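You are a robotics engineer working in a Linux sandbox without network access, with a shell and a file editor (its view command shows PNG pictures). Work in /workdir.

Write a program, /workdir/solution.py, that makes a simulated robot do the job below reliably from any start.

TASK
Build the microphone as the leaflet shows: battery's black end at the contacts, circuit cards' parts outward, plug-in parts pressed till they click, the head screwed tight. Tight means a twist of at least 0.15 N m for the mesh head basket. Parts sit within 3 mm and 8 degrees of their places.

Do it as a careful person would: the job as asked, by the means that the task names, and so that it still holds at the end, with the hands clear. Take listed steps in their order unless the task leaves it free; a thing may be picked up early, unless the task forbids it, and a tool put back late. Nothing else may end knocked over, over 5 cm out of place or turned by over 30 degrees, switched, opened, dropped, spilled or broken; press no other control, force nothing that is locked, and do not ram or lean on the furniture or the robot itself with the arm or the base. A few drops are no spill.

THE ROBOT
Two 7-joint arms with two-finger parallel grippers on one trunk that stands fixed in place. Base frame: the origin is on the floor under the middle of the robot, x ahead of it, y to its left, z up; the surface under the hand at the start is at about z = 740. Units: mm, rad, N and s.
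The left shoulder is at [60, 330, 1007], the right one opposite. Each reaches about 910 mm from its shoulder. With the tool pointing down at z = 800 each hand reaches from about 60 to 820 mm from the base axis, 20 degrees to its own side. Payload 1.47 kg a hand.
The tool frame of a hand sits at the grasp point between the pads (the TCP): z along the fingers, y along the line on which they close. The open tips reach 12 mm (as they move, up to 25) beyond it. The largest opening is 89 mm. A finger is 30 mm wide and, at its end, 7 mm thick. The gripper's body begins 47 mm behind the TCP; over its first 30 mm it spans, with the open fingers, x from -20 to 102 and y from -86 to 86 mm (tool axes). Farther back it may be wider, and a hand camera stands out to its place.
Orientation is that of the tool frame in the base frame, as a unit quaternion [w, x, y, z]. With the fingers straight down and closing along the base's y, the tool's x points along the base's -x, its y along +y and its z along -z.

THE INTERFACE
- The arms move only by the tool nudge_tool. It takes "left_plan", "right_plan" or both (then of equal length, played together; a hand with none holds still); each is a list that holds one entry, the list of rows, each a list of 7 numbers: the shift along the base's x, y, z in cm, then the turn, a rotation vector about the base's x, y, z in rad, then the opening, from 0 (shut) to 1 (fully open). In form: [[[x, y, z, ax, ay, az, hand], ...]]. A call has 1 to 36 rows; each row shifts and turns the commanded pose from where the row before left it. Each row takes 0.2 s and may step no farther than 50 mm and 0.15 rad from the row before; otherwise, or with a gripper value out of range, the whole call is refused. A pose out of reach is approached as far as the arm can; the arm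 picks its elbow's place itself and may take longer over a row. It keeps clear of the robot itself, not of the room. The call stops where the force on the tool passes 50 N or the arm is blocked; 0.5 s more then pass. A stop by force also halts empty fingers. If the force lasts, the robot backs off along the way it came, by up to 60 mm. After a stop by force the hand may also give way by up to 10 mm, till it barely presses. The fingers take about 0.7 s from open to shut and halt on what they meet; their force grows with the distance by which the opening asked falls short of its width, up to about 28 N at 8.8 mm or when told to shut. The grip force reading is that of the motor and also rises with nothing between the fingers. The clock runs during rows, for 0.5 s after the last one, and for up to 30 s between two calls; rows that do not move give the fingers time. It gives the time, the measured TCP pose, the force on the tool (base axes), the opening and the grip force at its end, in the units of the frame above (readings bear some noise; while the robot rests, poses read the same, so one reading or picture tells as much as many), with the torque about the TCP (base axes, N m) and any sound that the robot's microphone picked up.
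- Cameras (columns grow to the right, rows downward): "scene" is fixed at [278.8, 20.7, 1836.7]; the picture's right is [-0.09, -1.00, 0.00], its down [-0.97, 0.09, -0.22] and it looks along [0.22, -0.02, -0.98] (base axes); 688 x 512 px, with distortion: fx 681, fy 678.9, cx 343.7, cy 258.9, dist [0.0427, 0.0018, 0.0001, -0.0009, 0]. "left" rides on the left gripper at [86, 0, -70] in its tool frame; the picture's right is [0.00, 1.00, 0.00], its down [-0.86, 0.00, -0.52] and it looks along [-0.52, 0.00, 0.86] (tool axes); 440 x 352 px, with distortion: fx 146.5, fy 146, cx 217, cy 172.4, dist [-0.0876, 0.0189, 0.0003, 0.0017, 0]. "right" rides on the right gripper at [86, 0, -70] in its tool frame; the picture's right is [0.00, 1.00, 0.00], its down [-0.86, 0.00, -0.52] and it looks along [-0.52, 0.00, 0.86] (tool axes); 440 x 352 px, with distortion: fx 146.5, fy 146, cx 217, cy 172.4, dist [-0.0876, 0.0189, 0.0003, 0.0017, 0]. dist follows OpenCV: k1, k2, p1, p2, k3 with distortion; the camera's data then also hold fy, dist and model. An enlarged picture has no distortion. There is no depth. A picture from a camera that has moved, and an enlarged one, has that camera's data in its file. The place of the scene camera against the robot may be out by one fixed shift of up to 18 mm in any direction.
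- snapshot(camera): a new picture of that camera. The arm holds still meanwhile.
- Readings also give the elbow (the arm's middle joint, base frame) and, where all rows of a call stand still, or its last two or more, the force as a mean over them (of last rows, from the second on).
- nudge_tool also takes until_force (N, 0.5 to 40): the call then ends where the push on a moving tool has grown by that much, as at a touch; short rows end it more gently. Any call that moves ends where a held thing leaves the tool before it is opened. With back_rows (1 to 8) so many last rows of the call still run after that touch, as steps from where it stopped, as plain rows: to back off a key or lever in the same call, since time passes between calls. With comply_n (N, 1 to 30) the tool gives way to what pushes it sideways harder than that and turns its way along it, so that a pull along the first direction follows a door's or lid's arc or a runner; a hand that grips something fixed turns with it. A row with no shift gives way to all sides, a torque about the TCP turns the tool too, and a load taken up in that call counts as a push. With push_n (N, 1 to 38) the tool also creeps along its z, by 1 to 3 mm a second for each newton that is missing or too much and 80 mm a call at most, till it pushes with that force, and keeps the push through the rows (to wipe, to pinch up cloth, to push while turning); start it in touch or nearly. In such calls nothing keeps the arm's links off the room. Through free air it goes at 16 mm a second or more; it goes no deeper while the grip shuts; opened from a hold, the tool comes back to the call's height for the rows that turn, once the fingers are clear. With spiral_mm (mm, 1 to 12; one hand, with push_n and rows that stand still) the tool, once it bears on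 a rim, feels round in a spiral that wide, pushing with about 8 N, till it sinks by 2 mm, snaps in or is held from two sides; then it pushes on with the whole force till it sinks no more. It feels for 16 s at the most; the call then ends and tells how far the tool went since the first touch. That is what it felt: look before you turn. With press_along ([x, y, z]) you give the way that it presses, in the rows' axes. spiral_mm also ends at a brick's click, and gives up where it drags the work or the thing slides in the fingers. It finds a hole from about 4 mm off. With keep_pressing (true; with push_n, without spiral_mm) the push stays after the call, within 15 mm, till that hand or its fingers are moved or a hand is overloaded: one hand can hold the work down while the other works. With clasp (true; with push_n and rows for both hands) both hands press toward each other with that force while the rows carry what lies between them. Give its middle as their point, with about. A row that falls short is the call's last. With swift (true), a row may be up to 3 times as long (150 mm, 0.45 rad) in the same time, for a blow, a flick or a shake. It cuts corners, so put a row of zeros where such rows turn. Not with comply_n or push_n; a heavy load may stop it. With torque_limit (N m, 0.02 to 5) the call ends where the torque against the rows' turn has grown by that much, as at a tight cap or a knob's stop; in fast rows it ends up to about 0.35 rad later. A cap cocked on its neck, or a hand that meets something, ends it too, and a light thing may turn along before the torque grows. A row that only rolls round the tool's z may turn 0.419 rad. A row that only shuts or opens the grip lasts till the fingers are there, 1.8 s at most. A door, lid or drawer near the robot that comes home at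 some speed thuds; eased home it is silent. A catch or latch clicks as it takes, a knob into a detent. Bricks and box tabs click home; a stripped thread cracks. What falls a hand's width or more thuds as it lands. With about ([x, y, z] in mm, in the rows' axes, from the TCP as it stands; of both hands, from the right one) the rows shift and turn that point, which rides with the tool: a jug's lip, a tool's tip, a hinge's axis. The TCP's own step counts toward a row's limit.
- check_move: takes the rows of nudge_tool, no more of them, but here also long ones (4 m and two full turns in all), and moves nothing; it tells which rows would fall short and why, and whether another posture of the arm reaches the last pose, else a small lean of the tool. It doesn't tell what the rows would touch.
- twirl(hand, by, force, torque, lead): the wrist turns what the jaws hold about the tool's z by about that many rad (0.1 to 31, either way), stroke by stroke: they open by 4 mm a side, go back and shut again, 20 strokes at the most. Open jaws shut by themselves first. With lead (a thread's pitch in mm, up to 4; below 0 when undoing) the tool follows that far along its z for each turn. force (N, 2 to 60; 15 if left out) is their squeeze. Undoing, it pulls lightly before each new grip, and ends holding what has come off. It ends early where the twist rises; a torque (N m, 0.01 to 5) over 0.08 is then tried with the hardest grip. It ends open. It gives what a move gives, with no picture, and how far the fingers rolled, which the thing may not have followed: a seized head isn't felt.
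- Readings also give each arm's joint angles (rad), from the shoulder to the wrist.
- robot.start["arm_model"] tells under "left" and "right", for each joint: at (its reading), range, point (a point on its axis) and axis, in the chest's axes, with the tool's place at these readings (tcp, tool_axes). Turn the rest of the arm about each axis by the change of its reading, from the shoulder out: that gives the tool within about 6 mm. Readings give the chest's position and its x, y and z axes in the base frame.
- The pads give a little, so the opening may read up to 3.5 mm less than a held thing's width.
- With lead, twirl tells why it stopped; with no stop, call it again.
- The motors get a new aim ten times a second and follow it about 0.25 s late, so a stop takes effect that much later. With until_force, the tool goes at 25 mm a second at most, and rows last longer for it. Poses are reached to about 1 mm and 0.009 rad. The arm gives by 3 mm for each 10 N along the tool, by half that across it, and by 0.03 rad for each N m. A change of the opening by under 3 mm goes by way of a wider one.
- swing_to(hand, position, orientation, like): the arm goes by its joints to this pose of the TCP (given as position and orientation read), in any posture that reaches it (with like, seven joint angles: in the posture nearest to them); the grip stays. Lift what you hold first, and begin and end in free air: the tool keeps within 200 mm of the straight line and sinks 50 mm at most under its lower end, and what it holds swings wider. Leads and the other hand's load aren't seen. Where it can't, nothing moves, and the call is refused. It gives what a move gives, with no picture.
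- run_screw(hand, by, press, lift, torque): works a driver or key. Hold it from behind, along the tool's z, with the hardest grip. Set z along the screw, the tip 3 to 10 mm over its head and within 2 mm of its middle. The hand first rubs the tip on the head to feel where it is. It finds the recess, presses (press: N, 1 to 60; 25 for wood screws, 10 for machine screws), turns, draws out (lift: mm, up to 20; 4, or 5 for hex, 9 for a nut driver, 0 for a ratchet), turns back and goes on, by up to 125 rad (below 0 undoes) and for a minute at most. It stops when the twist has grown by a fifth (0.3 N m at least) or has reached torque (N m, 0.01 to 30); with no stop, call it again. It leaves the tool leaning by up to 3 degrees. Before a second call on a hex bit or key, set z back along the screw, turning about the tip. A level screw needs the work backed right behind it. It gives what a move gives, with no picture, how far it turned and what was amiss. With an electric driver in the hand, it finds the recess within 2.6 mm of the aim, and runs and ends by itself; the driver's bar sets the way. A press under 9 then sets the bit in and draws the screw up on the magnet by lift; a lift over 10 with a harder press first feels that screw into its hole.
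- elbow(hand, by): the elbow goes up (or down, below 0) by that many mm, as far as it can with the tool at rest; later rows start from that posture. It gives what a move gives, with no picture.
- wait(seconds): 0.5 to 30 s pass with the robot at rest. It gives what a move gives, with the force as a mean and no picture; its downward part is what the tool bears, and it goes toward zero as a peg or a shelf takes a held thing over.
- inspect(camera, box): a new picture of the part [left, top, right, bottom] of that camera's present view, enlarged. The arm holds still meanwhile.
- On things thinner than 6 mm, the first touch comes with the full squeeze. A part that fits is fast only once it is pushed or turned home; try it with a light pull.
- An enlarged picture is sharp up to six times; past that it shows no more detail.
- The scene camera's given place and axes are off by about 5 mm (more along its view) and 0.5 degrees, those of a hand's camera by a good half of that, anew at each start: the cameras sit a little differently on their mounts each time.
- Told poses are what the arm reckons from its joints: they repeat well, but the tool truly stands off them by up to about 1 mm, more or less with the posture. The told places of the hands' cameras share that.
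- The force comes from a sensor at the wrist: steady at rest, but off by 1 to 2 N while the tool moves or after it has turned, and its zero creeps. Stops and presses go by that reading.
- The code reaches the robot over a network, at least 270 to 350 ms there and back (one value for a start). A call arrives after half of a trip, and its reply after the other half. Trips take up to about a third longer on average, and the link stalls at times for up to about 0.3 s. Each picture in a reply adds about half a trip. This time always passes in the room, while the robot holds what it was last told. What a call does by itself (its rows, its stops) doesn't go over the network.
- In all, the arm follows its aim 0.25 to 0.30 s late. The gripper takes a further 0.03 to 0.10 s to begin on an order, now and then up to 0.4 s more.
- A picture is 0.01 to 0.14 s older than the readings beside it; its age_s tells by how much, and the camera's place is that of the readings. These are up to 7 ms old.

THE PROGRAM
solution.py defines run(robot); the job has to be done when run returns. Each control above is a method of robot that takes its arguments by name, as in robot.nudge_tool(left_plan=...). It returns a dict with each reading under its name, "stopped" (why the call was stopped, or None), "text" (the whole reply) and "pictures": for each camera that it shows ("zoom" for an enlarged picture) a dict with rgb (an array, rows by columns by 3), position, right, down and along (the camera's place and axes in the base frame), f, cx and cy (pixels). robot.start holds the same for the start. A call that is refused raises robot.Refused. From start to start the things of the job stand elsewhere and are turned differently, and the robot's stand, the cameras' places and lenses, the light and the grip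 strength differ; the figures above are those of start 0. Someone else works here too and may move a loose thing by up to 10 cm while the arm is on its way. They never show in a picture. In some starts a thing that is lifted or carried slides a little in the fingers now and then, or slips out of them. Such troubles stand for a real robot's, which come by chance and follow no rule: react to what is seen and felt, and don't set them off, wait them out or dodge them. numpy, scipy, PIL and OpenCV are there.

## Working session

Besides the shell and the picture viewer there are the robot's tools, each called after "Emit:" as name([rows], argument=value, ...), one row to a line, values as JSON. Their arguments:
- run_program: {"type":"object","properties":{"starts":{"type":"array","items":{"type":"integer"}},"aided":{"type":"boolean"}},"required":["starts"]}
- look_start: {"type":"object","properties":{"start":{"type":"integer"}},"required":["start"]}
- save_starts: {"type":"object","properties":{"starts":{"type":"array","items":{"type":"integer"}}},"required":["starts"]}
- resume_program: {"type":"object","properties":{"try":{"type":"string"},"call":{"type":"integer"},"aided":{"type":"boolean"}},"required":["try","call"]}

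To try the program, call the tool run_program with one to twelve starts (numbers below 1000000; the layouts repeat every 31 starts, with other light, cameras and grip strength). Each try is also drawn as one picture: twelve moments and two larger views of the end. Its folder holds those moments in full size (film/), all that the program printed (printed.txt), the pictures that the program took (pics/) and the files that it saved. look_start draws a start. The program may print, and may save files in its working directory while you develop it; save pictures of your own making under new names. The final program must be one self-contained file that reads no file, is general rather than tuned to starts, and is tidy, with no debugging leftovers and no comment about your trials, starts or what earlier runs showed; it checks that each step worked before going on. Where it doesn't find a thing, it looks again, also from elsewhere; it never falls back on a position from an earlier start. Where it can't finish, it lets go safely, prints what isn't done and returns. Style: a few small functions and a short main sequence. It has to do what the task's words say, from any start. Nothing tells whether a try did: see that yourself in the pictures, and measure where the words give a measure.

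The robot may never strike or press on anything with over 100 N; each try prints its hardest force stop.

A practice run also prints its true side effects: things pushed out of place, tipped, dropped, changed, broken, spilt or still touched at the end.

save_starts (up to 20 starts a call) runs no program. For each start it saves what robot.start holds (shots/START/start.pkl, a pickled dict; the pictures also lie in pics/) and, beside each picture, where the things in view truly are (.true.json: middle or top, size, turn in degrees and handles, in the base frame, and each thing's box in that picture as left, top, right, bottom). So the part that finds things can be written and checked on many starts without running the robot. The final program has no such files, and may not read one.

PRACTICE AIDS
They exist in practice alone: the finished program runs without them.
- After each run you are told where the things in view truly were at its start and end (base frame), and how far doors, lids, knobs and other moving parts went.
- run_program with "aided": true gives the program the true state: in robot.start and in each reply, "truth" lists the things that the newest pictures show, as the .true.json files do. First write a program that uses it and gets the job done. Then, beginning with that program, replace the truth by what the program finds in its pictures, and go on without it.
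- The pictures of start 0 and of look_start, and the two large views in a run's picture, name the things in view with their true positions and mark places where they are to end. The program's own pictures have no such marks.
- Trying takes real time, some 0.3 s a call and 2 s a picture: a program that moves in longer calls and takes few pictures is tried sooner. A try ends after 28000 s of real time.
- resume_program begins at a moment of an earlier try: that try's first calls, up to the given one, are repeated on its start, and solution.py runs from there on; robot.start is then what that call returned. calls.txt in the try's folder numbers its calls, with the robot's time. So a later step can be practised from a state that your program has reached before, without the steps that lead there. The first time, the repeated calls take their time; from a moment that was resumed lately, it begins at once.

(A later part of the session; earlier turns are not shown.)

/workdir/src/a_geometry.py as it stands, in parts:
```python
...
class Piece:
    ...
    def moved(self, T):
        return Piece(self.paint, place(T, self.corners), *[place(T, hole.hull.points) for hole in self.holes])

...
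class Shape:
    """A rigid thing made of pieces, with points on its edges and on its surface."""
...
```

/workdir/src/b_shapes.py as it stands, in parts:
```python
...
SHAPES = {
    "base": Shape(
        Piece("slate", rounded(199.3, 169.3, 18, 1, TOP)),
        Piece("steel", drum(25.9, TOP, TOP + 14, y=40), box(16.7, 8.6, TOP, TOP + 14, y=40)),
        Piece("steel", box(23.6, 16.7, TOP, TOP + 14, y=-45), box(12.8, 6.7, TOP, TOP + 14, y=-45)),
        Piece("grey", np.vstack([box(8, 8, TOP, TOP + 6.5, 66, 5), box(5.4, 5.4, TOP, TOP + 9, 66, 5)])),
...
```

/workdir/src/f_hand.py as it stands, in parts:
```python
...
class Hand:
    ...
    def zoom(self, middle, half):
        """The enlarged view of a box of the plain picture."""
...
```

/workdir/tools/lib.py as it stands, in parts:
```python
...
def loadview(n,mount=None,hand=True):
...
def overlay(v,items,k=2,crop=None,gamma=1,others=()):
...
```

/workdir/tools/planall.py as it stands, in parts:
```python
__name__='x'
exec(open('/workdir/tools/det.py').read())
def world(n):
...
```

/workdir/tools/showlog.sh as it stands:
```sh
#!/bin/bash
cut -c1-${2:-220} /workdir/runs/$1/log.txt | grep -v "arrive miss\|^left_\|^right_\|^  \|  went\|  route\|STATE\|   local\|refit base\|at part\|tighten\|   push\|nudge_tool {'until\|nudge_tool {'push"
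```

View /workdir/runs/024_start1/film.png

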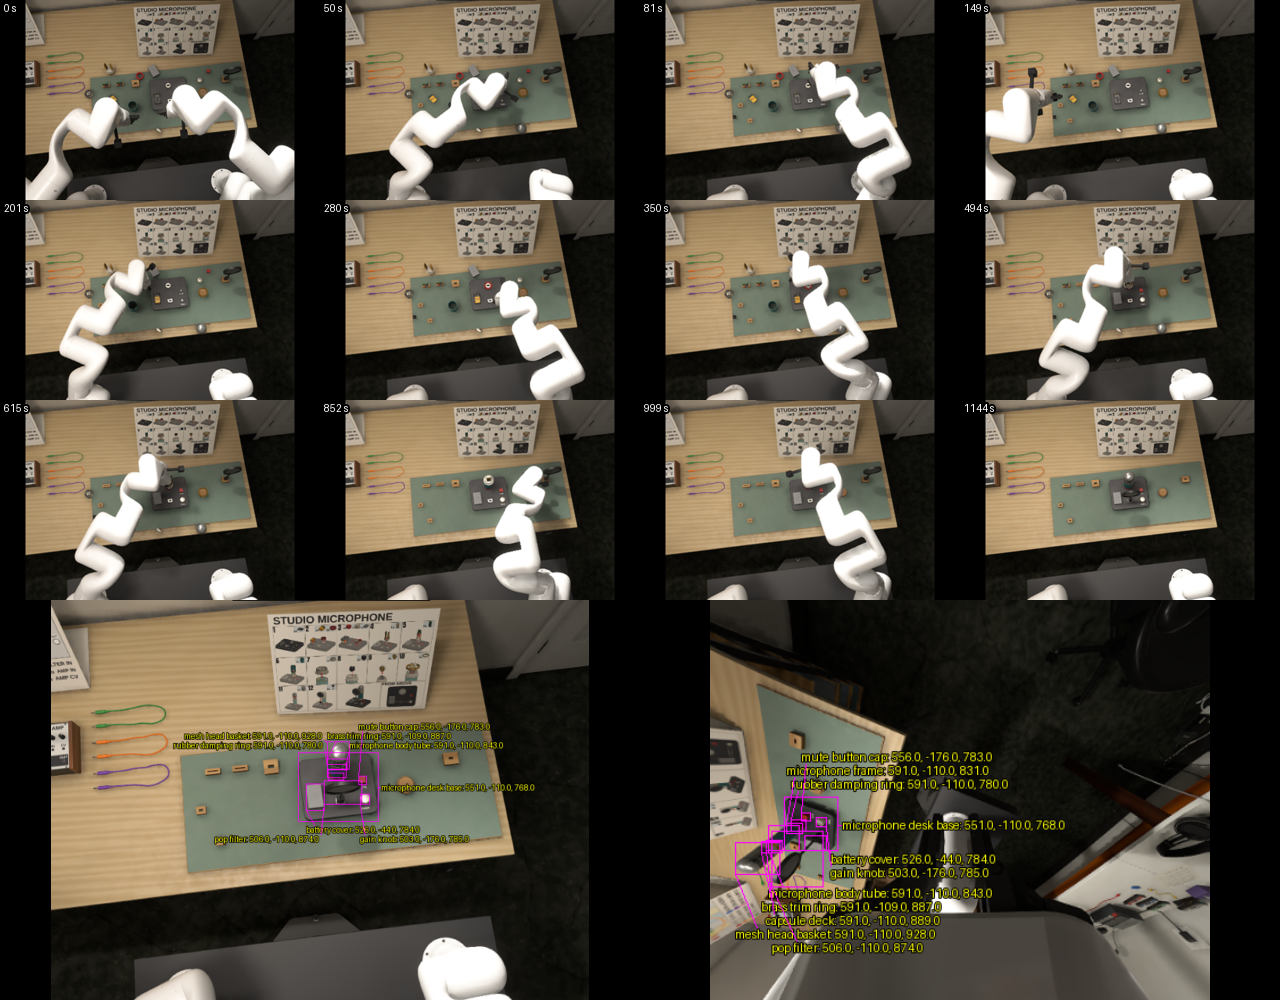

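```bash
cd /workdir && tools/showlog.sh 024_start2 190 | grep -v "\] hold 0.[6-9]. 0.[6-9]"
```

```text
[36 8s 48r] base found 0.8283872095374504 (626.5,-29.7,748.1) yaw 72.4 z(-0.004,0.013,1.00)
[43 55s 74r] calib left base 4 (625.9,-28.4,748.4) yaw 73.0 z(0.003,0.003,1.00) [ 0.95  0.53 -1.61  0.04  0.    0.04]
[50 77s 91r] calib right base 4 (626.0,-28.0,748.9) yaw 72.5 z(0.000,0.002,1.00) [ 1.17  1.44  1.92  0.33 -0.26  0.09]
[87 91s 131r] survey base 0.66 mat (579.2,-9.9,748.7) yaw -90.0 z(0.000,0.001,1.00)
[87 91s 170r] survey battery 0.68 rubber ring 0.78 mute cap 0.87 gain knob 0.57 battery cover 0.78 frame 0.07 NONE tube 0.70 deck 0.71 saddle 0.84 capsule 0.53 basket 0.50
[123 142s 223r] survey base 0.66 mat (580.2,-10.8,748.7) yaw -89.9 z(0.000,0.001,1.00)
[123 142s 245r] survey battery 0.59 rubber ring 0.70 mute cap 0.81 gain knob 0.49 battery cover 0.83 frame 0.39 tube 0.74 deck 0.59 saddle 0.78 capsule 0.60 basket 0.49
[123 142s 247r] ===== battery left 1.1 26.4 [ 0.   -9.69 10.76] lean 15 slope 13 46.4
[129 196s 283r] examine battery ['2918/0.63', '2918/0.63', '581/0.17', '585/0.17', '728/0.15', '50/0.02'] (489.7,185.2,748.5) yaw 173.3 z(0.003,0.019,1.00) [ 0.06  1.45  0.01  0.29 -1.08  0.
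[150 227s 322r] touch: left -1.7 of 6.0 [ 0.  -0.8 -0.6]
[150 227s 322r] pushed: left -1.7  [ 0.  -0.8 -0.6] [-0.73  0.54  4.31 -0.18 -0.14  0.06]
[154 229s 327r] SEAT battery [0.84 0.77 0.52] [ 0.02  0.59  1.   -0.86  0.56 -0.08] TRUE off [-0.95  0.53  1.8 ] yaw -1 tilt 0 foot 25
[154 229s 330r] ===== rubber ring left 1.2 43.7 [0. 0. 4.] lean 0 slope 0 63.7
[159 241s 344r] examine rubber ring ['3813/0.60', '3787/0.60'] (389.3,306.1,738.8) yaw 104.9 z(-0.001,-0.001,1.00) [-0.24  1.64 -0.93  0.06 -0.44 -0.  ]
[176 266s 375r] touch: left 0.5 of 14.0 [-0.4  0.2  1.4]
[177 268s 380r] pushed: left 0.4  [-4.4  2.9  8.8] [ 0.   -0.05  0.4  -0.05 -0.1   0.24]
[181 272s 385r] SEAT rubber ring [0.61 0.6 ] [ 0.28 -0.22 -0.08  0.75  0.3  -0.02] TRUE off [0.25 0.31 1.5 ] yaw -19 tilt 0 foot 25
[181 272s 386r] ===== mute cap right 0.6 17.8 [0.  0.  5.5] lean 0 slope 1 37.8
[187 287s 403r] examine mute cap ['0/0.00'] (555.5,-350.2,749.2) yaw 37.4 z(-0.001,0.000,1.00) [ 0.4  -0.75  0.06  0.66 -0.31  0.67]
[187 287s 403r] SETBACK the mute cap is not where it was seen
[217 298s 436r] survey base 0.65 mat (578.3,-10.3,748.7) yaw -90.0 z(0.000,0.001,1.00)
[217 298s 457r] survey mute cap 0.76 gain knob 0.54 battery cover 0.69 frame 0.11 (BAD e684 t1) tube 0.71 deck 0.79 saddle 0.81 capsule 0.58 basket 0.42
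[217 298s 457r] ===== mute cap right 0.6 17.8 [0.  0.  5.5] lean 0 slope 0 37.8
[223 344s 484r] examine mute cap ['1477/0.88', '1477/0.88', '982/0.61', '1203/0.66', '1145/0.72', '1006/0.61', '759/0.50', '732/0.48', '1477/0.88'] (481.2,-312.1,748.7) yaw 52.6 z(-0.002,0.0
[242 374s 522r] touch: left 1.9 of 7.0 [-0.4  0.2  0.5]
[243 377s 527r] pushed: left 0.6 snap [-7.8 -5.  14.2] [-0.55  0.02  0.62 -0.21 -0.11  0.29]
[245 380s 531r]    short [-1.08 -0.23  8.67 -0.   -0.    0.  ] [ 0.56  0.92  0.02  1.07 -0.04  1.14 -2.26]
[247 380s 533r] SEAT mute cap [0.84 0.8 ] [ 0.19  0.77  0.74 -0.8   0.64 -0.95] TRUE off [0.48 0.42 1.65] yaw 0 tilt 0 foot 27
[247 380s 538r] ===== gain knob right 1.5 25.3 [ 0.   -8.17  6.42] lean 15 slope 15 45.3
[252 396s 551r] examine gain knob ['1885/0.75', '1892/0.75', '1099/0.58', '683/0.37', '574/0.28', '629/0.31', '580/0.33', '578/0.28', '509/0.29'] (772.8,-110.7,739.4) yaw 1.0 z(0.003,-0.002,
[271 422s 580r] touch: left -0.6 of 12.0 [-1.4 -0.2  1.2]
[271 422s 580r] pushed: left -0.6 snap [-1.4 -0.2  1.2] [-0.07  0.19 -0.55  0.35 -0.21 -0.38]
[275 424s 583r] SEAT gain knob [0.78 0.7 ] [ 0.06  0.06 -1.34 -0.09 -0.05 -0.  ] TRUE off [-0.2  -0.08  1.15] yaw 42 tilt 0 foot 28
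[275 424s 584r] ===== battery cover left 0.8 40.6 [ 0.   -0.99  6.8 ] lean 15 slope 15 60.6
[281 443s 599r] examine battery cover ['4796/0.60', '3638/0.42', '4749/0.59', '3634/0.41', '4983/0.62', '1712/0.22', '1862/0.24'] (729.8,358.7,747.2) yaw -13.9 z(0.012,0.004,1.00) [ 3.37 -0.
[301 471s 633r] touch: left 11.2 of 16.5 [0.2 0.2 0.6]
[302 474s 638r] pushed: left 10.7  [-1.   0.6  7.2] [ 1.03 -1.17 10.68 -0.05  0.11 -0.3 ]
[304 478s 642r] SETBACK the battery cover does not go in
[317 491s 660r] touch: left 12.1 of 16.5 [-0.2  0.   0.6]
[318 494s 665r] pushed: left 12.1  [-2.2  0.8  7.4] [ 1.34 -0.25 12.12  0.07 -0.25  0.24]
[320 497s 670r] SETBACK the battery cover does not go in
[331 509s 683r] touch: left 11.2 of 16.5 [0.2 0.  0.9]
[332 511s 686r]    short [ 0.2   1.   11.4  -0.01  0.01 -0.01] [ 0.98  0.9  -0.45  1.35  0.37  0.73  0.18]
[332 511s 686r] pushed: left -0.2 snap [-4.2  0.7  7.6] [-0.26 -0.76 -0.15  0.31 -0.19 -0.06]
[336 514s 690r] SEAT battery cover [0.78 0.72] [-0.08 -0.13  0.18  0.4   0.13 -0.19] TRUE off [-0.61  0.43  1.25] yaw 0 tilt 0 foot 25
[336 514s 693r] ===== frame right 2.1 16 [-13.23   0.    43.72] lean 45 slope 49 36
[342 533s 708r] examine frame ['0/0.00', '458/0.10', '0/0.00'] (363.6,-287.5,855.3) yaw 89.3 z(-0.048,0.079,-1.00) [  2.13 -15.94  37.7  -81.08  -3.86   7.52]
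[342 533s 708r] SETBACK the frame is not where it was seen
[380 548s 744r] survey base 0.66 mat (579.3,-10.6,748.7) yaw -90.0 z(0.000,0.001,1.00)
[380 548s 757r] survey frame 0.34 tube 0.57 deck 0.62 saddle 0.78 capsule 0.58 basket 0.51
[380 548s 768r] relay spot [489.28 169.42 748.42] onward 72 of 72 1.4526294673598783
[380 548s 770r] ===== frame left 5.0 48 [ 4.   -0.71 35.16] lean 120 slope 35 68
[386 602s 795r] examine frame ['6934/0.49', '6840/0.49', '0/0.00', '1087/0.09', '0/0.00', '0/0.00'] (786.8,213.6,764.4) yaw 97.5 z(0.997,0.059,-0.05) [ 1.12  0.56 -0.45  0.4  -0.67  0.06]
[395 617s 815r] relay spot [489.28 169.42 748.42] onward 72 of 72 1.4526294673598783
[395 617s 816r] ===== relay frame 2.2 slope 26
[399 640s 831r] set down frame -0.5522205732702332 (517.4,218.4,774.2) yaw 5.4 z(-0.495,-0.866,-0.07)
[401 643s 833r] ===== frame left 1.5 16 [ 4.8 -0.  51.5] lean 60 slope 34 36
[406 650s 841r] examine frame ['4579/0.44', '1215/0.14', '0/0.00'] (515.4,220.4,773.6) yaw -16.1 z(-0.493,-0.869,-0.05) [-1.87  1.73  0.45 -4.25 -4.66 -0.08]
[424 674s 863r] hold 0.46 0.62 15.6 [-0.63  0.08  0.46  0.5  -1.21 -0.22] [-2.12 -0.05  2.11  0.19 -2.18 -0.05]
[427 680s 867r] touch: left 10.4 of 12.0 [-0.1  0.6 -1.4]
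[429 684s 872r] pushed: left 1.2 snap [-0.2  0.7  0.1] [ 0.    0.38  1.22 -0.35  0.17 -0.  ]
[433 687s 874r] SEAT frame [0.74 0.69] [ 0.06  0.11  0.85 -0.03  0.06 -0.02] TRUE off [0.25 0.31 1.  ] yaw 0 tilt 0 foot 27
[433 687s 880r] ===== card left 0.8 2 [-5.05  0.   54.68] lean 15 slope 15 22
[438 702s 887r] examine card ['702/0.31'] (685.5,250.2,748.8) yaw -89.7 z(-0.043,0.010,1.00) [ 0.65  1.01  0.47 -0.51 -0.45  0.32]
[455 728s 913r] touch: left 43.2 of 44.0 [0.1 0.1 0.9]
[457 744s 939r] pushed: left -6.9  [ 3.5 -1.7 -0.2] [ 1.17 -0.12 15.08 -0.84 -0.76  2.21]
[461 748s 946r] SEAT card [0.86 0.67 0.49 0.38 0.36 0.34 0.34 0.34 0.32] [ 0.26 -0.01 -0.56  0.53  0.59 -0.49] TRUE off [0.58 0.34 0.7 ] yaw -1 tilt 0 foot 65
[461 748s 948r] ===== card left 0.8 2 [ 5.05 -0.   54.68] lean 15 slope 15 22
[466 760s 956r] examine card ['562/0.26'] (685.0,325.3,749.0) yaw -89.9 z(-0.042,-0.006,1.00) [-0.25 -0.11  0.03  0.07 -0.06  0.51]
[484 785s 981r] touch: left -1.7 of 44.0 [ 0.   0.  -0.1]
[484 785s 981r] pushed: left -1.7  [ 0.   0.  -0.1] [ 0.71 -0.41 20.31  0.19 -0.29 -0.03]
[488 788s 985r] SEAT card [0.72 0.6  0.57 0.54 0.38 0.44 0.35 0.39 0.39] [-0.52  0.17  0.34 -0.15 -1.    0.2 ] TRUE off [-0.08  0.27  0.7 ] yaw 0 tilt 1 foot 65
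[488 788s 986r] ===== tube left 0.4 48 [ 0.  0. 26.] lean 0 slope 0 68
[493 802s 999r] examine tube ['6650/0.55', '6792/0.56', '0/0.00', '53/0.01', '0/0.00', '0/0.00'] (616.0,271.2,747.8) yaw -0.6 z(0.001,0.002,1.00) [-0.49 -0.77 -2.28  0.04  0.28 -0.  ]
[512 832s 1033r] touch: left 0.2 of 76.0 [-0.1  0.3  0.4]
[513 835s 1039r] pushed: left 0.1  [-2.1  0.7  7. ] [ 0.98  0.12  0.08 -0.19 -0.34  0.02]
[517 838s 1044r] SEAT tube [0.75 0.69] [ 0.16 -0.08 -0.45 -0.04 -0.18 -0.64] TRUE off [0.25 0.31 0.8 ] yaw -13 tilt 0 foot 59
[517 838s 1050r] ===== deck left 1.0 43 [-3.73  3.73  7.49] lean 15 slope 14 63
[522 856s 1062r] examine deck ['5204/0.59', '5130/0.59', '4030/0.46', '3842/0.45', '4155/0.48', '5130/0.59'] (631.7,347.7,748.3) yaw -95.1 z(-0.001,0.016,1.00) [ 1.16  0.55  0.23  0.06 -0.26
[543 886s 1087r] touch: left 2.2 of 8.0 [-0.6 -0.3  0.6]
[544 888s 1090r] pushed: left 0.9 snap [-5.8  2.5 13.7] [-0.68 -0.78  0.87 -0.03 -0.13 -0.15]
[546 891s 1093r]    short [-0.36 -0.72  9.89  0.    0.    0.  ] [ 0.52  0.48  0.19  1.53 -0.36  1.06 -1.81]
[548 891s 1094r] SEAT deck [0.69 0.65] [-0.35  0.21  1.06 -0.16  0.32 -0.08] TRUE off [0.25 0.31 1.6 ] yaw 0 tilt 0 foot 131
[548 891s 1096r] ===== saddle left 1.0 13 [ 0.  -0.  17.5] lean 0 slope 0 33
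[553 904s 1105r] examine saddle ['1142/0.69', '1142/0.69', '326/0.20', '303/0.16', '329/0.17', '1145/0.68', '191/0.11', '1142/0.69', '333/0.21'] (482.6,392.8,748.2) yaw -173.0 z(-0.001,0.005
[561 917s 1114r] hold 0.58 0.58 13.3 [-0.03 -0.01 -0.06  0.07 -0.11 -0.06] [-0.05 -0.01 -0.06  0.07 -0.24 -0.06]
[573 934s 1134r] touch: left 1.4 of 8.0 [ 0.7  0.2 -0.1]
[573 934s 1134r] pushed: left 1.4 snap [ 0.7  0.2 -0.1] [ 0.12 -0.03  1.35  0.1   0.01  0.25]
[577 937s 1137r] SEAT saddle [0.89 0.84] [-0.06  0.01  1.43 -0.82  0.2   0.46] TRUE off [0.25 0.31 2.55] yaw 0 tilt 0 foot 137
[577 937s 1140r] ===== capsule right 3.2 29.9 [ 0.   1.5 25.1] lean 90 slope 1 49.9
[583 956s 1152r] examine capsule ['2902/0.69', '2926/0.69', '1743/0.43', '1798/0.45', '1742/0.43', '1642/0.39'] (499.7,22.0,753.7) yaw -68.2 z(-0.928,-0.371,0.01) [ 0.41  0.94  0.54 -0.87 -0
[602 986s 1174r] touch: left 0.7 of 7.0 [-0.1 -0.2 -5.2]
[602 986s 1174r] pushed: left 0.7 snap [-0.1 -0.2 -5.2] [-1.75  0.19  0.72  0.2   0.18  0.26]
[603 988s 1175r]     nudge_tool {} {'heard': 'pop'}
[606 989s 1177r] SEAT capsule [0.81 0.73] [-0.    0.31  2.34 -0.16 -0.88  0.24] TRUE off [0.25 0.31 4.02] yaw 1 tilt 0 foot 157
[606 989s 1186r] ===== brass ring right 2.4 51.6 [0. 0. 2.] lean 0 slope 0 71.6
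[612 1013s 1197r] examine brass ring ['2226/0.32'] (585.1,-194.5,760.2) yaw -0.0 z(-0.017,-0.005,1.00) [ 0.63  1.03 -0.67  0.38 -0.98 -0.  ]
[632 1047s 1229r] touch: left -1.3 of 13.0 [ 0.1  0.2 -0.2]
[632 1047s 1229r] pushed: left -1.3  [ 0.1  0.2 -0.2] [-0.23  0.09  0.74 -0.17 -0.05 -0.06]
[636 1050s 1232r] SEAT brass ring [0.81 0.77] [-0.22  0.    0.68  0.38  0.33 -0.23] TRUE off [ 0.25 -0.69  1.05] yaw -31 tilt 0 foot 135
[636 1050s 1233r] ===== basket right 3.2 50.8 [  0.   -10.04  21.9 ] lean 105 slope 18 70.8
[641 1061s 1241r] examine basket ['5950/0.58', '5960/0.58', '5962/0.58', '4129/0.39', '2516/0.27', '2931/0.31', '1604/0.17', '1412/0.15', '662/0.07'] (748.0,-197.8,765.3) yaw 84.6 z(0.995,-0
[650 1074s 1249r] hold 0.52 0.69 51.3 [ 0.33 -0.25 -0.5   0.1  -1.05 -0.52] [ 0.92 -0.24 -1.15  0.12 -1.03 -0.54]
[664 1098s 1269r] touch: left -0.1 of 0.0 [ 0.3  0.3 -0.9]
[664 1098s 1269r] pushed: left -0.1  [ 0.3  0.3 -0.9] [-0.44 -0.07  6.86  0.06  0.3   0.24]
[668 1101s 1273r] SEAT basket [0.67 0.61 0.54] [-0.2   0.12  4.67  0.3   0.69 -0.11] TRUE off [0.25 0.31 5.65] yaw 10 tilt 0 foot 148
[668 1101s 1274r] screw plan 0.00011518689176652203 right 0
[673 1113s 1280r] basket seen [ 0.16 -0.12  0.77 -0.   -0.    0.  ] (0.5094493607293652, 607.9777604834426)
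[679 1125s 1291r] stroke 0 twist 0.000 [-1.4  0.2  2.8] 50.3 
[683 1136s 1304r] stroke 1 twist 0.042 [-2.1  2.1  2.3] 51.3 
[687 1148s 1316r] stroke 2 twist 0.000 [-1.1  1.1 -3.5] 50.3 
[691 1160s 1328r] stroke 3 twist 0.023 [-1.9  2.   2.7] 50.3 
[695 1171s 1340r] stroke 4 twist 0.051 [ 1.   2.3 -5. ] 51.3 
[699 1184s 1354r] stroke 5 twist 0.031 [2.7 1.4 1.9] 50.3 
[703 1195s 1366r] stroke 6 twist -0.009 [-0.4 -0.5 -3. ] 50.7 
[707 1207s 1378r] stroke 7 twist 0.032 [ 0.7 -2.5  1.5] 51.3 
[711 1219s 1391r] stroke 8 twist 0.075 [ 0.  -3.2  2.3] 50.3 
[715 1228s 1399r]     nudge_tool {'torque_limit': 0.13} {'stopped': 'stopped in row 3 (right hand): the torque grew by the amount asked; the commanded pose is '}
[715 1228s 1399r] stroke 9 twist -0.150 [1.  0.9 0.1] 50.3 stopped in row 3 (right hand): the torque grew by the amount asked; th
[719 1233s 1405r] stroke 10 twist 0.280 [ 0.  -3.1  2.2] 51.3 
[723 1236s 1408r] SEAT basket [0.6  0.58 0.3 ] [ 0.36  0.51  0.97 -1.52  0.2  -0.13] TRUE off [0.25 0.31 1.65] yaw -1 tilt 0 foot 143
[723 1236s 1412r] ===== pop filter right 1.1 10 [  4.15  -0.   178.02] lean 15 slope 15 30
[728 1248s 1417r] examine pop filter ['2703/0.62'] (643.6,-328.5,751.4) yaw 89.8 z(0.010,-0.015,1.00) [ 0.24  0.46  0.32  0.92  0.59 -0.19]
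[751 1277s 1440r] touch: left 13.1 of 12.0 [0.2 0.  0.6]
[753 1295s 1468r] pushed: left 13.0  [0.6 1.1 7.3] [ 2.88  0.78 12.98  0.57 -0.29 -0.57]
[755 1298s 1473r] SETBACK the pop filter does not go in
[767 1311s 1484r] touch: left 12.6 of 12.0 [ 0.4 -0.4  0.7]
[769 1329s 1514r] pushed: left 12.4  [-0.3  1.4  6.7] [ 3.16  0.14 12.39  0.92 -0.54  0.23]
[771 1333s 1518r] SETBACK the pop filter does not go in
[785 1348s 1531r] touch: left 12.0 of 12.0 [0.2 0.1 0.1]
[787 1366s 1570r] pushed: left 11.8  [0.4 1.4 7.3] [ 2.76  2.07 11.79  0.82 -0.84  0.01]
[789 1369s 1579r] SETBACK the pop filter does not go in
[789 1369s 1582r] relay spot [534.27 199.43 748.37] onward 12 of 24 1.4256924909716264
[789 1369s 1585r] relay spot [ 534.4  -310.57  749.07] onward 12 of 24 1.277119866715224
[789 1369s 1587r] relay spot [594.26 274.44 748.27] onward 12 of 24 1.4256924909716264
[789 1369s 1590r] relay spot [609.29 139.45 748.45] onward 12 of 24 1.4256924909716264
[831 1401s 1659r] survey base 0.59 mat (578.6,-10.5,748.7) yaw -90.0 z(0.000,0.001,1.00)
[831 1401s 1666r] survey pop filter 0.47 (BAD e10 t-1)
[831 1401s 1667r] ===== pop filter right 1.7 7.6 [-6.92 -4.   59.85] lean 60 slope 32 27.6
[837 1439s 1688r] examine pop filter ['3036/0.26', '5542/0.46', '1630/0.09', '1628/0.09', '944/0.13', '646/0.07', '45/0.00'] (535.1,255.4,754.7) yaw 89.5 z(-0.010,-0.968,0.25) [ 1.29  9.6   
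[837 1439s 1688r] ===== pop filter left 1.5 7.6 [16.47  2.9  83.41] lean 75 slope 10 27.6
[843 1460s 1707r] examine pop filter ['6639/0.54', '6507/0.54', '2547/0.41', '349/0.03', '0/0.00', '0/0.00'] (534.2,256.1,753.9) yaw -89.9 z(-0.001,-0.966,0.26) [ 0.02  0.8  -0.33 -0.28 -0.0
[852 1474s 1723r] hold 0.58 0.59 7.5 [-0.11 -0.26 -0.31 -0.43 -0.41 -0.03] [-0.36 -0.22 -0.46 -0.28 -0.41 -0.21]
[860 1484s 1740r] hold 0.57 0.57 7.5 [-0.14  0.15 -0.17  0.26 -0.02 -0.2 ] [-0.16  0.14 -0.27  0.26 -0.11 -0.19]
[866 1495s 1752r] touch: left 0.7 of 12.0 [ 2.3 -0.2 -0.3]
[866 1495s 1752r] pushed: left 0.7 snap [ 2.3 -0.2 -0.3] [ 0.91  0.24  0.7  -0.07 -0.14 -0.04]
[870 1499s 1757r] SEAT pop filter [0.68 0.63] [-0.16  0.1   0.47 -0.22  0.16 -0.25] TRUE off [-0.03  0.16  1.08] yaw 0 tilt 0 foot 27
```

```bash
cd /workdir && ls view | head -80; ls runs/024_start2 | tr '\n' ' ' | cut -c1-3000; grep -h "heard" runs/01[4-9]_start0/log.txt runs/02[0-3]_start0/log.txt | cut -c1-150 | head -30
```

```text
a.png
b.png
crops.png
d0.png
d011_start46.png
d012_start64.png
d012_start65.png
d012_start67.png
d012_start68.png
d012_start69.png
d012_start71.png
d012_start72.png
d012_start73.png
d012_start74.png
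d012_start75.png
d012_start76.png
d012_start79.png
d014_start0.png
d014_start4.png
d46.png
d64.png
d65.png
d67.png
d68.png
d69.png
d71.png
d72.png
d73.png
d74.png
d75.png
d76.png
d79.png
tints.pkl
calib_39.jpg calib_39.pkl calib_41.jpg calib_41.pkl calib_43.jpg calib_43.pkl calib_46.jpg calib_46.pkl calib_48.jpg calib_48.pkl calib_50.jpg calib_50.pkl calls.txt exam_129_0.jpg exam_129_0.pkl exam_129_1.jpg exam_129_1.pkl exam_159_0.jpg exam_159_0.pkl exam_159_1.jpg exam_159_1.pkl exam_187_0.jpg exam_187_0.pkl exam_187_1.jpg exam_187_1.pkl exam_223_0.jpg exam_223_0.pkl exam_223_1.jpg exam_223_1.pkl exam_252_0.jpg exam_252_0.pkl exam_252_1.jpg exam_252_1.pkl exam_281_0.jpg exam_281_0.pkl exam_281_1.jpg exam_281_1.pkl exam_342_0.jpg exam_342_0.pkl exam_342_1.jpg exam_342_1.pkl exam_386_0.jpg exam_386_0.pkl exam_386_1.jpg exam_386_1.pkl exam_406_0.jpg exam_406_0.pkl exam_406_1.jpg exam_406_1.pkl exam_438_0.jpg exam_438_0.pkl exam_438_1.jpg exam_438_1.pkl exam_466_0.jpg exam_466_0.pkl exam_466_1.jpg exam_466_1.pkl exam_493_0.jpg exam_493_0.pkl exam_493_1.jpg exam_493_1.pkl exam_522_0.jpg exam_522_0.pkl exam_522_1.jpg exam_522_1.pkl exam_553_0.jpg exam_553_0.pkl exam_553_1.jpg exam_553_1.pkl exam_583_0.jpg exam_583_0.pkl exam_583_1.jpg exam_583_1.pkl exam_612_0.jpg exam_612_0.pkl exam_612_1.jpg exam_612_1.pkl exam_641_0.jpg exam_641_0.pkl exam_641_1.jpg exam_641_1.pkl exam_728_0.jpg exam_728_0.pkl exam_728_1.jpg exam_728_1.pkl exam_837_0.jpg exam_837_0.pkl exam_837_1.jpg exam_837_1.pkl exam_843_0.jpg exam_843_0.pkl exam_843_1.jpg exam_843_1.pkl film film.png hold_137.jpg hold_137.pkl hold_144.jpg hold_144.pkl hold_166.jpg hold_166.pkl hold_173.jpg hold_173.pkl hold_231.jpg hold_231.pkl hold_239.jpg hold_239.pkl hold_260.jpg hold_260.pkl hold_267.jpg hold_267.pkl hold_287.jpg hold_287.pkl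 hold_295.jpg hold_295.pkl hold_312.jpg hold_312.pkl hold_328.jpg hold_328.pkl hold_395.jpg hold_395.pkl hold_398.jpg hold_398.pkl hold_415.jpg hold_415.pkl hold_424.jpg hold_424.pkl hold_444.jpg hold_444.pkl hold_451.jpg hold_451.pkl hold_473.jpg hold_473.pkl hold_480.jpg hold_480.pkl hold_500.jpg hold_500.pkl hold_508.jpg hold_508.pkl hold_530.jpg hold_530.pkl hold_537.jpg hold_537.pkl hold_561.jpg hold_561.pkl hold_568.jpg hold_568.pkl hold_589.jpg hold_589.pkl hold_596.jpg hold_596.pkl hold_618.jpg hold_618.pkl hold_626.jpg hold_626.pkl hold_650.jpg hold_650.pkl hold_658.jpg hold_658.pkl hold_737.jpg hold_737.pkl hold_745.jpg hold_745.pkl hold_763.jpg hold_763.pkl hold_779.jpg hold_779.pkl hold_852.jpg hold_852.pkl hold_860.jpg hold_860.pkl log.txt over_left_106.jpg over_left_106.pkl over_left_19.jpg over_left_19.pkl over_left_204.jpg over_left_204.pkl over_left_363.jpg over_left_363.pkl over_left_70.jpg over_left_70.pkl over_left_814.jpg over_left_814.pkl over_right_123.jpg over_right_123.pkl over_right_217.jpg over_right_217.pkl over_right_36.jpg over_right_36.pkl over_right_380.jpg over_right_380.pkl over_right_831.jpg over_right_831.pkl over_right_87.jpg over_right_87.pkl pics printed.txt seat_154.jpg seat_154.pkl seat_181.jpg seat_181.pkl seat_247.jpg seat_247.pkl seat_275.jpg seat_275.pkl seat_336.jpg seat_336.pkl seat_433.jpg seat_433.pkl seat_461.jpg se
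[166 269s 279r]     nudge_tool {'push_n': 20.0, 'press_along': [0, 0, -1]} {'heard': 'snap'}
[196 321s 328r]     nudge_tool {'push_n': 20.0, 'press_along': [0, 0, -1], 'spiral_mm': 3} {'stopped': 'stopped in row 8 (right hand): it sank and bea
[265 443s 334r]     nudge_tool {'push_n': 20.0, 'press_along': [0, 0, -1]} {'heard': 'snap'}
[388 641s 511r]     nudge_tool {'push_n': 20.0, 'press_along': [0, 0, -1]} {'heard': 'snap'}
[417 685s 551r]     nudge_tool {'until_force': 4} {'stopped': 'stopped in row 4 (left hand): the force on the tool changed by as much as was asked; th
[447 743s 38r]     nudge_tool {'until_force': 4} {'stopped': 'stopped in row 3 (right hand): the force on the tool changed by as much as was asked; th
[514 874s 155r]     nudge_tool {} {'heard': 'pop'}
[548 998s 323r]     nudge_tool {'until_force': 4} {'stopped': 'stopped in row 7 (right hand): the force on the tool changed by as much as was asked; t
```

```bash
cd /workdir && for d in runs/002_start1 runs/003_start1 runs/004_start0 runs/005_start4; do echo $d; ls $d $d/pics | tr '\n' ' ' | cut -c1-700; echo; done; grep -n "battery cover\|touch\|pushed" runs/01[5-7]_start0/log.txt | cut -c1-200 | head -50
```

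```text
runs/002_start1
runs/002_start1: pics  runs/002_start1/pics: 000_left.json 000_left.png 000_right.json 000_right.png 000_scene.json 000_scene.png 

runs/003_start1
runs/003_start1: calls.txt film film.png pics printed.txt solution.py  runs/003_start1/pics: 000_left.json 000_left.png 000_right.json 000_right.png 000_scene.json 000_scene.png 002_scene.json 002_scene.png 003_zoom.json 003_zoom.png 004_zoom.json 004_zoom.png 005_zoom.json 005_zoom.png 006_zoom.json 006_zoom.png 007_zoom.json 007_zoom.png 008_zoom.json 008_zoom.png 009_zoom.json 009_zoom.png 010_zoom.json 010_zoom.png 011_zoom.json 011_zoom.png 013_zoom.json 013_zoom.png 014_zoom.json 014_zoom.png 

runs/004_start0
runs/004_start0: calls.txt film film.png h00_0.pkl h00_0.png h00_1.pkl h00_1.png h01_0.pkl h01_0.png h01_1.pkl h01_1.png h02_0.pkl h02_0.png h02_1.pkl h02_1.png h03_0.pkl h03_0.png h03_1.pkl h03_1.png h04_0.pkl h04_0.png h04_1.pkl h04_1.png h05_0.pkl h05_0.png h05_1.pkl h05_1.png h06_0.pkl h06_0.png h06_1.pkl h06_1.png h07_0.pkl h07_0.png h07_1.pkl h07_1.png h08_0.pkl h08_0.png h08_1.pkl h08_1.png h09_0.pkl h09_0.png h09_1.pkl h09_1.png h10_0.pkl h10_0.png h10_1.pkl h10_1.png h11_0.pkl h11_0.png h11_1.pkl h11_1.png h12_0.pkl h12_0.png h12_1.pkl h12_1.png h13_0.pkl h13_0.png h13_1.pkl h13_1.png h14_0.pkl h14_0.png h14_1.pkl h14_1.png h15_0.pkl h15_0.png h15_1.pkl h15_1.png pics printed.txt s0

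runs/005_start4
runs/005_start4: calls.txt film film.png g_front_0.pkl g_front_0.png g_front_1.pkl g_front_1.png g_front_10.pkl g_front_10.png g_front_2.pkl g_front_2.png g_front_4.pkl g_front_4.png g_front_6.pkl g_front_6.png g_front_8.pkl g_front_8.png g_front_all.pkl g_front_all.png g_full.pkl g_full.png g_own_0.pkl g_own_0.png g_own_1.pkl g_own_1.png g_own_10.pkl g_own_10.png g_own_2.pkl g_own_2.png g_own_4.pkl g_own_4.png g_own_6.pkl g_own_6.png g_own_8.pkl g_own_8.png g_scene.pkl g_scene.png g_side_0.pkl g_side_0.png g_side_1.pkl g_side_1.png g_side_all.pkl g_side_all.png pics printed.txt solution.py  runs/005_start4/pics: 000_left.json 000_left.png 000_right.json 000_right.png 000_scene.json 000_scen

runs/015_start0/log.txt:2:[201 327s 220r] ===== battery cover left 1.1 40.6 [ 0.   14.   12.34] lean 30 60.6
runs/015_start0/log.txt:3:[206 338s 227r] examine battery cover ['4719/0.69', '3058/0.40', '3778/0.55', '193/0.02', '523/0.06', '619/0.08'] (309.7,368.9,746.5) yaw 127.9 z(-0.177,0.018,0.98) [-0.34 -1
runs/015_start0/log.txt:15:[227 370s 256r] touch: left 1.5 of 16.5 [0.2 0.1 0.8]
runs/015_start0/log.txt:17:[228 372s 261r] pushed: left 0.5 [-8.3  5.9 19.5] [ 0.7  -0.19  0.51 -0.15 -0.97  0.18]
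runs/015_start0/log.txt:18:[232 376s 266r] SEAT battery cover 0.68 [-0.01  0.09  0.94  0.23 -2.58 -0.21] TRUE off [0.   0.   2.25] yaw -1 tilt 0 foot 26
runs/015_start0/log.txt:38:[264 440s 329r] touch: left 1.9 of 12.0 [-0.2 -0.2  0.2]
runs/015_start0/log.txt:41:[265 443s 334r] pushed: left 0.9 [-6.9 -6.3 20.8] [ 1.22 -1.51  0.85  0.11 -0.26  0.17]
runs/015_start0/log.txt:57:[293 487s 375r] touch: left -0.7 of 44.0 [0.1 0.1 0.1]
runs/015_start0/log.txt:58:[293 487s 375r] pushed: left -0.7 [0.1 0.1 0.1] [ 0.04  0.07 21.34  0.04 -0.33  0.25]
runs/015_start0/log.txt:76:[322 534s 411r] touch: left -0.8 of 44.0 [-0.1  0.2 -0.1]
runs/015_start0/log.txt:77:[322 534s 411r] pushed: left -0.8 [-0.1  0.2 -0.1] [ 0.2   0.05 21.2  -0.02 -0.23  0.45]
runs/015_start0/log.txt:95:[353 577s 452r] touch: left -1.1 of 76.0 [ 0.1  0.2 -0.8]
runs/015_start0/log.txt:97:[354 580s 456r] pushed: left -6.2 [-5.3  3.5 16.4] [ 0.63 -1.48 -6.23 -0.36 -0.19  0.43]
runs/015_start0/log.txt:117:[387 638s 508r] touch: left 1.4 of 8.0 [-0.1  0.1  3.1]
runs/015_start0/log.txt:120:[388 641s 511r] pushed: left 0.4 [-7.3  4.6 18.9] [ 0.2   0.28  0.39 -0.07 -0.07 -0.57]
runs/015_start0/log.txt:139:[417 685s 551r] touch: left 0.9 of 8.0 [0.9 0.4 0.2]
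runs/015_start0/log.txt:141:[418 687s 555r] pushed: left 0.7 [-6.3  4.4 19.5] [ 0.55 -0.35  0.68 -0.28 -0.12  0.33]
runs/017_start0/log.txt:26:[447 743s 38r] touch: left 1.5 of 7.0 [-0.5  1.1 -1.6]
runs/017_start0/log.txt:28:[448 745s 41r] pushed: left 0.5 [-8.6 -4.8 19.4] [ 0.85  1.07  0.54  0.36 -1.98 -0.04]
runs/017_start0/log.txt:53:[477 805s 92r] touch: left -0.4 of 13.0 [-0.2  0.  -0.4]
runs/017_start0/log.txt:54:[477 805s 92r] pushed: left -0.4 [-0.2  0.  -0.4] [ 1.03 -0.46  1.55  0.17 -0.09  0.21]
runs/017_start0/log.txt:85:[510 862s 137r] touch: left 5.1 of 7.0 [-0.4  0.1  0.3]
runs/017_start0/log.txt:86:[512 869s 149r]     nudge_tool {'push_n': 20.0, 'press_along': [0, 0, -1], 'spiral_mm': 3} {'stopped': 'stopped in row 8 (right hand): it sank and bears again, or is held fr
runs/017_start0/log.txt:96:[512 869s 149r] pushed: left 4.7 [-0.7 -0.4  0.2] [ 0.81 -1.74  4.72  1.21 -1.47  0.49]
runs/017_start0/log.txt:111:[527 890s 174r] touch: left 7.3 of 7.0 [ 0.7  0.  -2.1]
runs/017_start0/log.txt:112:[529 901s 192r]     nudge_tool {'push_n': 20.0, 'press_along': [0, 0, -1], 'spiral_mm': 3} {'stopped': 'stopped in row 8 (right hand): it sank and bears again, or is held f
runs/017_start0/log.txt:122:[529 901s 192r] pushed: left 6.7 [0.  0.  0.1] [ 2.1   0.17  6.68  2.1  -1.14 -0.32]
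runs/017_start0/log.txt:135:[544 923s 218r] touch: left 15.6 of 7.0 [0.3 0.2 0.2]
runs/017_start0/log.txt:136:[546 929s 227r]     nudge_tool {'push_n': 20.0, 'press_along': [0, 0, -1], 'spiral_mm': 3} {'stopped': 'stopped in row 8 (right hand): it sank and bears again, or is held f
runs/017_start0/log.txt:146:[546 929s 227r] pushed: left 7.1 [ 0.  -0.4  0.8] [ 2.32  1.77  7.05 -0.32 -0.41 -0.16]
```

```bash
cd /workdir && python3 - <<'E'
import cv2,glob,numpy as np
fs=sorted(glob.glob('runs/003_start1/pics/*zoom.png'))
ims=[cv2.resize(cv2.imread(f),(440,330)) for f in fs]
while len(ims)%4: ims.append(ims[0]*0)
cv2.imwrite('view/a.png',np.vstack([np.hstack(ims[i:i+4]) for i in range(0,len(ims),4)]))
print(fs,[cv2.imread(f).shape for f in fs])
E
```

```text
['runs/003_start1/pics/003_zoom.png', 'runs/003_start1/pics/004_zoom.png', 'runs/003_start1/pics/005_zoom.png', 'runs/003_start1/pics/006_zoom.png', 'runs/003_start1/pics/007_zoom.png', 'runs/003_start1/pics/008_zoom.png', 'runs/003_start1/pics/009_zoom.png', 'runs/003_start1/pics/010_zoom.png', 'runs/003_start1/pics/011_zoom.png', 'runs/003_start1/pics/013_zoom.png', 'runs/003_start1/pics/014_zoom.png'] [(510, 688, 3), (510, 688, 3), (510, 688, 3), (510, 688, 3), (510, 688, 3), (510, 688, 3), (510, 688, 3), (510, 688, 3), (510, 688, 3), (510, 688, 3), (510, 688, 3)]
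```

View /workdir/view/a.png

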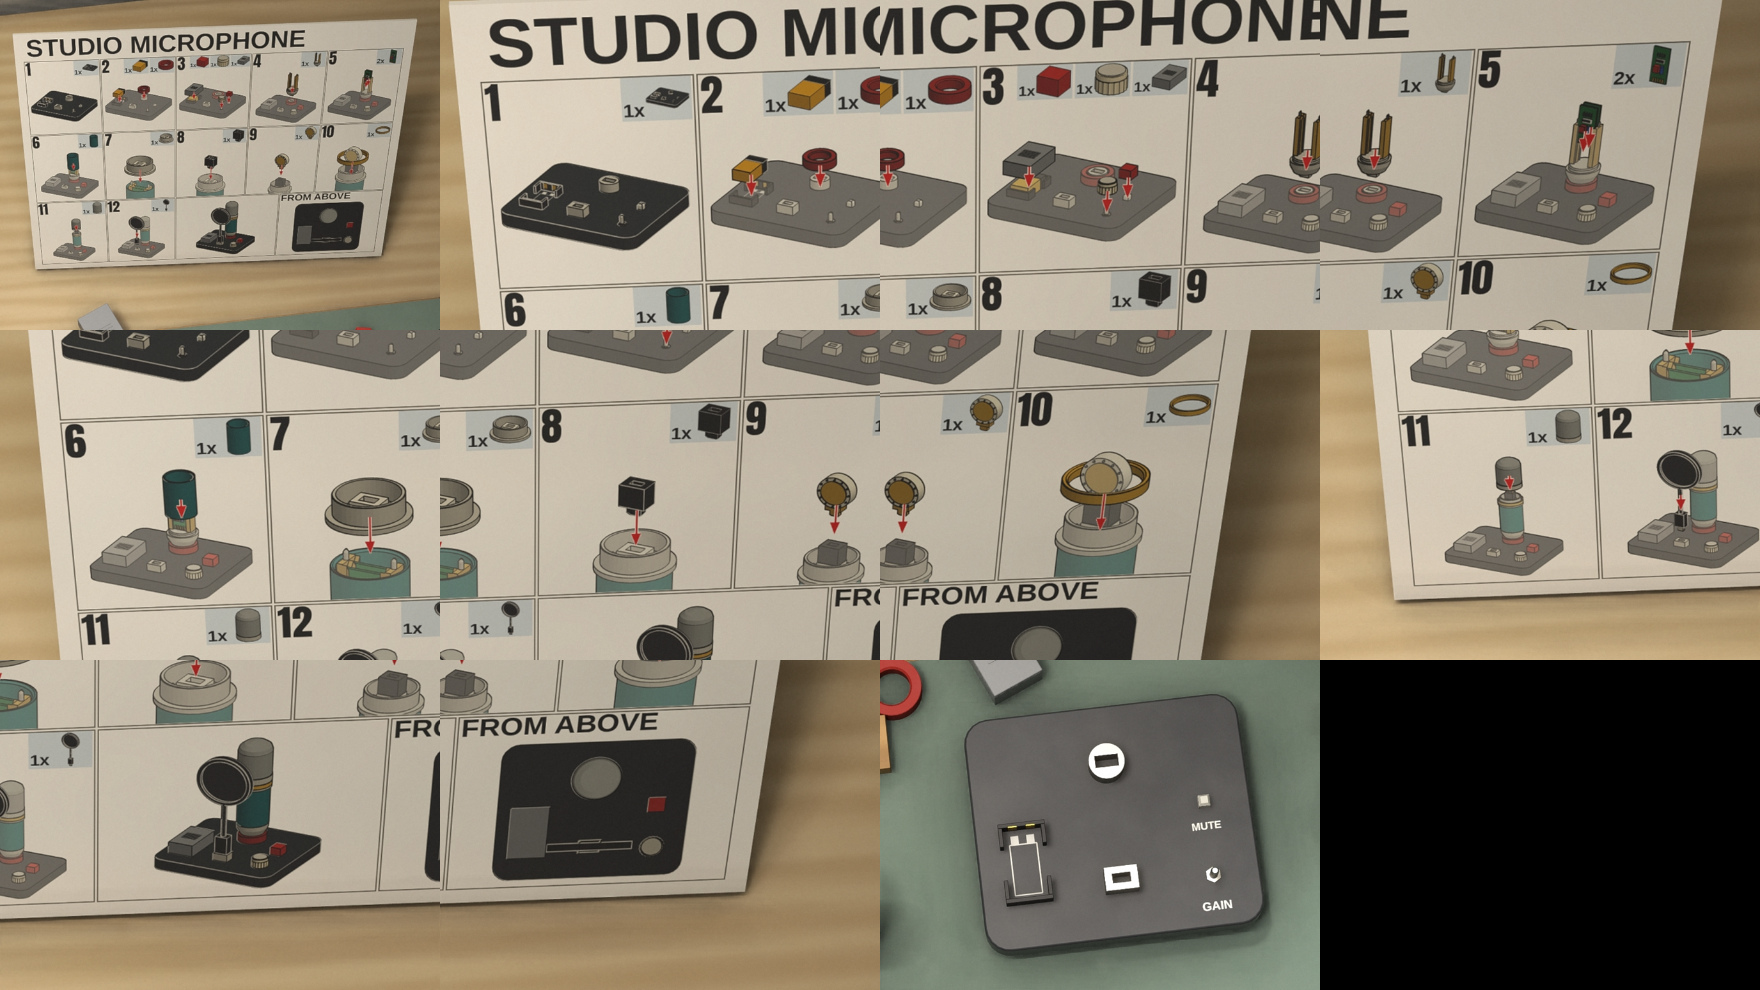

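```bash
cd /workdir && cat > tools/show.py <<'E'
__name__='x'
exec(open('/workdir/tools/det.py').read())
# show.py RUN name[:key]... : dumped views with the fitted outline
run='runs/'+sys.argv[1]; ims=[]
for a in sys.argv[2:]:
    n,*key=a.split(':'); v=loadview(f'{run}/{n}'); d=v.d
    if n.startswith('site'):
        s=Shape(*SHAPES['base'].pieces,*[p.moved(seat) for k,seat in d['built'] for p in SHAPES[k].pieces]); items=[(s,d['T'])]
    elif 'kind' in d: items=[(SHAPES[d['kind']],d[k]) for k in key or ['T'] if k in d]
    else: items=[]
    im=overlay(v,items,2,None,.65); im=cv2.resize(im,(800,int(800*im.shape[0]/im.shape[1])),interpolation=cv2.INTER_AREA)[:640]
    im=np.vstack([im,np.zeros((640-len(im),800,3),'u1')]); cv2.putText(im,a,(5,20),0,.6,(255,255,255),2); ims.append(im)
while len(ims)%2: ims.append(ims[0]*0)
cv2.imwrite('view/a.png',np.vstack([np.hstack(ims[i:i+2]) for i in range(0,len(ims),2)])[...,::-1])
E
export OMP_NUM_THREADS=1 OPENBLAS_NUM_THREADS=1; ls runs/024_start2 | grep "touch\|site_7" | tr '\n' ' '; sed -n '/===== pop filter right 1.1/,/^\[789/p' runs/024_start2/log.txt | cut -c1-230 | grep -v "^left_\|^right_\|^  \|went\|route" | head -40;  python3 tools/show.py 024_start2 hold_745 site_746_1 touch_752 hold_763
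```

```text
site_745_0.jpg site_745_0.pkl site_745_1.jpg site_745_1.pkl site_763_0.jpg site_763_0.pkl site_763_1.jpg site_763_1.pkl site_779_0.jpg site_779_0.pkl site_779_1.jpg site_779_1.pkl touch_428.jpg touch_428.pkl touch_456.jpg touch_456.pkl touch_752.jpg touch_752.pkl touch_768.jpg touch_768.pkl touch_786.jpg touch_786.pkl [723 1236s 1412r] ===== pop filter right 1.1 10 [  4.15  -0.   178.02] lean 15 slope 15 30
[728 1248s 1417r] examine pop filter ['2703/0.62'] (643.6,-328.5,751.4) yaw 89.8 z(0.010,-0.015,1.00) [ 0.24  0.46  0.32  0.92  0.59 -0.19]
[729 1250s 1418r]    arrive miss [0.69 0.57 0.16]
[730 1252s 1419r]    arrive miss [ 0.02 -1.03 -0.29]
[731 1253s 1419r]    arrive miss [0.02 0.71 0.2 ]
[732 1254s 1420r]    arrive miss [ 0.2  -0.59 -0.17]
[733 1256s 1421r] at part [-0.76  1.1  -1.08] [0.3 0.  0.4]
[737 1259s 1425r] hold 0.81 0.81 9.9 [ 1.76  0.52  0.46 -0.35  1.12  0.17] [ 2.24  0.52  0.42 -0.34  1.52  0.18]
[745 1265s 1432r] hold 0.73 0.74 9.9 [-0.2  -0.23  0.15  0.24 -0.12 -0.19] [-0.71 -0.25  0.23  0.27 -0.52 -0.2 ]
[745 1265s 1432r] refit base 0.5186568507360763 [-0.04 -0.43 -0.88 -0.45  0.12  0.08]
[745 1265s 1433r]     local (0.6300463881617983, 1048.729937400671) [ 0.29 -0.29  0.1 ] (625.7,-29.4,748.0) yaw 72.6 z(0.005,0.004,1.00)
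[747 1270s 1435r]    arrive miss [1.6  0.21 0.  ]
[748 1272s 1436r]    arrive miss [-0.    0.41  0.  ]
[749 1273s 1437r]    arrive miss [ 0.6  -0.29  0.  ]
[750 1275s 1438r]    arrive miss [-0.4   0.41  0.  ]
[751 1277s 1440r]     nudge_tool {'until_force': 4} {'stopped': 'stopped in row 5 (right hand): the force on the tool changed by as much as was asked; the '}
[751 1277s 1440r] touch: left 13.1 of 12.0 [0.2 0.  0.6]
[753 1295s 1468r]    push 20 {'spiral_mm': 3} [0.6 1.1 7.3]
[753 1295s 1468r] pushed: left 13.0  [0.6 1.1 7.3] [ 2.88  0.78 12.98  0.57 -0.29 -0.57]
[755 1298s 1473r] SETBACK the pop filter does not go in
[763 1303s 1479r] hold 0.74 0.74 9.9 [-0.59 -0.42 -0.1   0.37 -0.39 -0.17] [-0.91 -0.45 -0.05  0.39 -0.63 -0.18]
[763 1303s 1479r] refit base 0.5304578669091627 [-0.31  0.87  0.44  0.1   0.15  0.14]
[763 1303s 1480r]     local (0.7154456451439352, 985.5472304289156) [-0.15 -0.07  0.09] (625.2,-28.6,748.6) yaw 72.6 z(0.008,0.002,1.00)
[765 1308s 1482r]    arrive miss [-0.13 -0.99  0.  ]
[766 1309s 1482r]    arrive miss [-0.13  0.31  0.  ]
[767 1311s 1484r]     nudge_tool {'until_force': 4} {'stopped': 'stopped in row 5 (right hand): the force on the tool changed by as much as was asked; the '}
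[767 1311s 1484r] touch: left 12.6 of 12.0 [ 0.4 -0.4  0.7]
[769 1329s 1514r]    push 20 {'spiral_mm': 3} [-0.3  1.4  6.7]
[769 1329s 1514r] pushed: left 12.4  [-0.3  1.4  6.7] [ 3.16  0.14 12.39  0.92 -0.54  0.23]
[771 1333s 1518r] SETBACK the pop filter does not go in
[779 1337s 1524r] hold 0.75 0.75 9.9 [-0.29  0.04 -0.16  0.02 -0.22 -0.08] [-0.36  0.03 -0.22  0.03 -0.31 -0.09]
[779 1337s 1525r] refit base 0.5628877326514962 [ 0.51 -0.91  0.52 -0.02 -0.12 -0.01]
[779 1337s 1525r]     local (0.6575855259762339, 1035.3418118133814) [-0.25 -0.26 -0.02] (625.5,-29.8,749.1) yaw 72.6 z(0.006,0.002,1.00)
[781 1342s 1527r]    arrive miss [1.78 0.12 0.  ]
[782 1343s 1528r]    arrive miss [-2.71 -0.73  0.  ]
[783 1344s 1529r]    arrive miss [-0.25  1.09  0.  ]
[784 1346s 1529r]    arrive miss [-0.27 -0.84  0.  ]
[785 1348s 1531r]     nudge_tool {'until_force': 4} {'stopped': 'stopped in row 6 (right hand): the force on the tool changed by as much as was asked; the '}
[785 1348s 1531r] touch: left 12.0 of 12.0 [0.2 0.1 0.1]
[787 1366s 1570r]    push 20 {'spiral_mm': 3} [0.4 1.4 7.3]Traceback (most recent call last):
  File "/workdir/tools/show.py", line 6, in <module>
    n,*key=a.split(':'); v=loadview(f'{run}/{n}'); d=v.d
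                           ~~~~~~~~^^^^^^^^^^^^^^
  File "<string>", line 7, in loadview
FileNotFoundError: [Errno 2] No such file or directory: 'runs/024_start2/site_746_1.pkl'
```

```bash
cd /workdir && export OMP_NUM_THREADS=1 OPENBLAS_NUM_THREADS=1; python3 tools/show.py 024_start2 hold_745 site_745_1 touch_752 site_745_0
```

```text
(no output)
```

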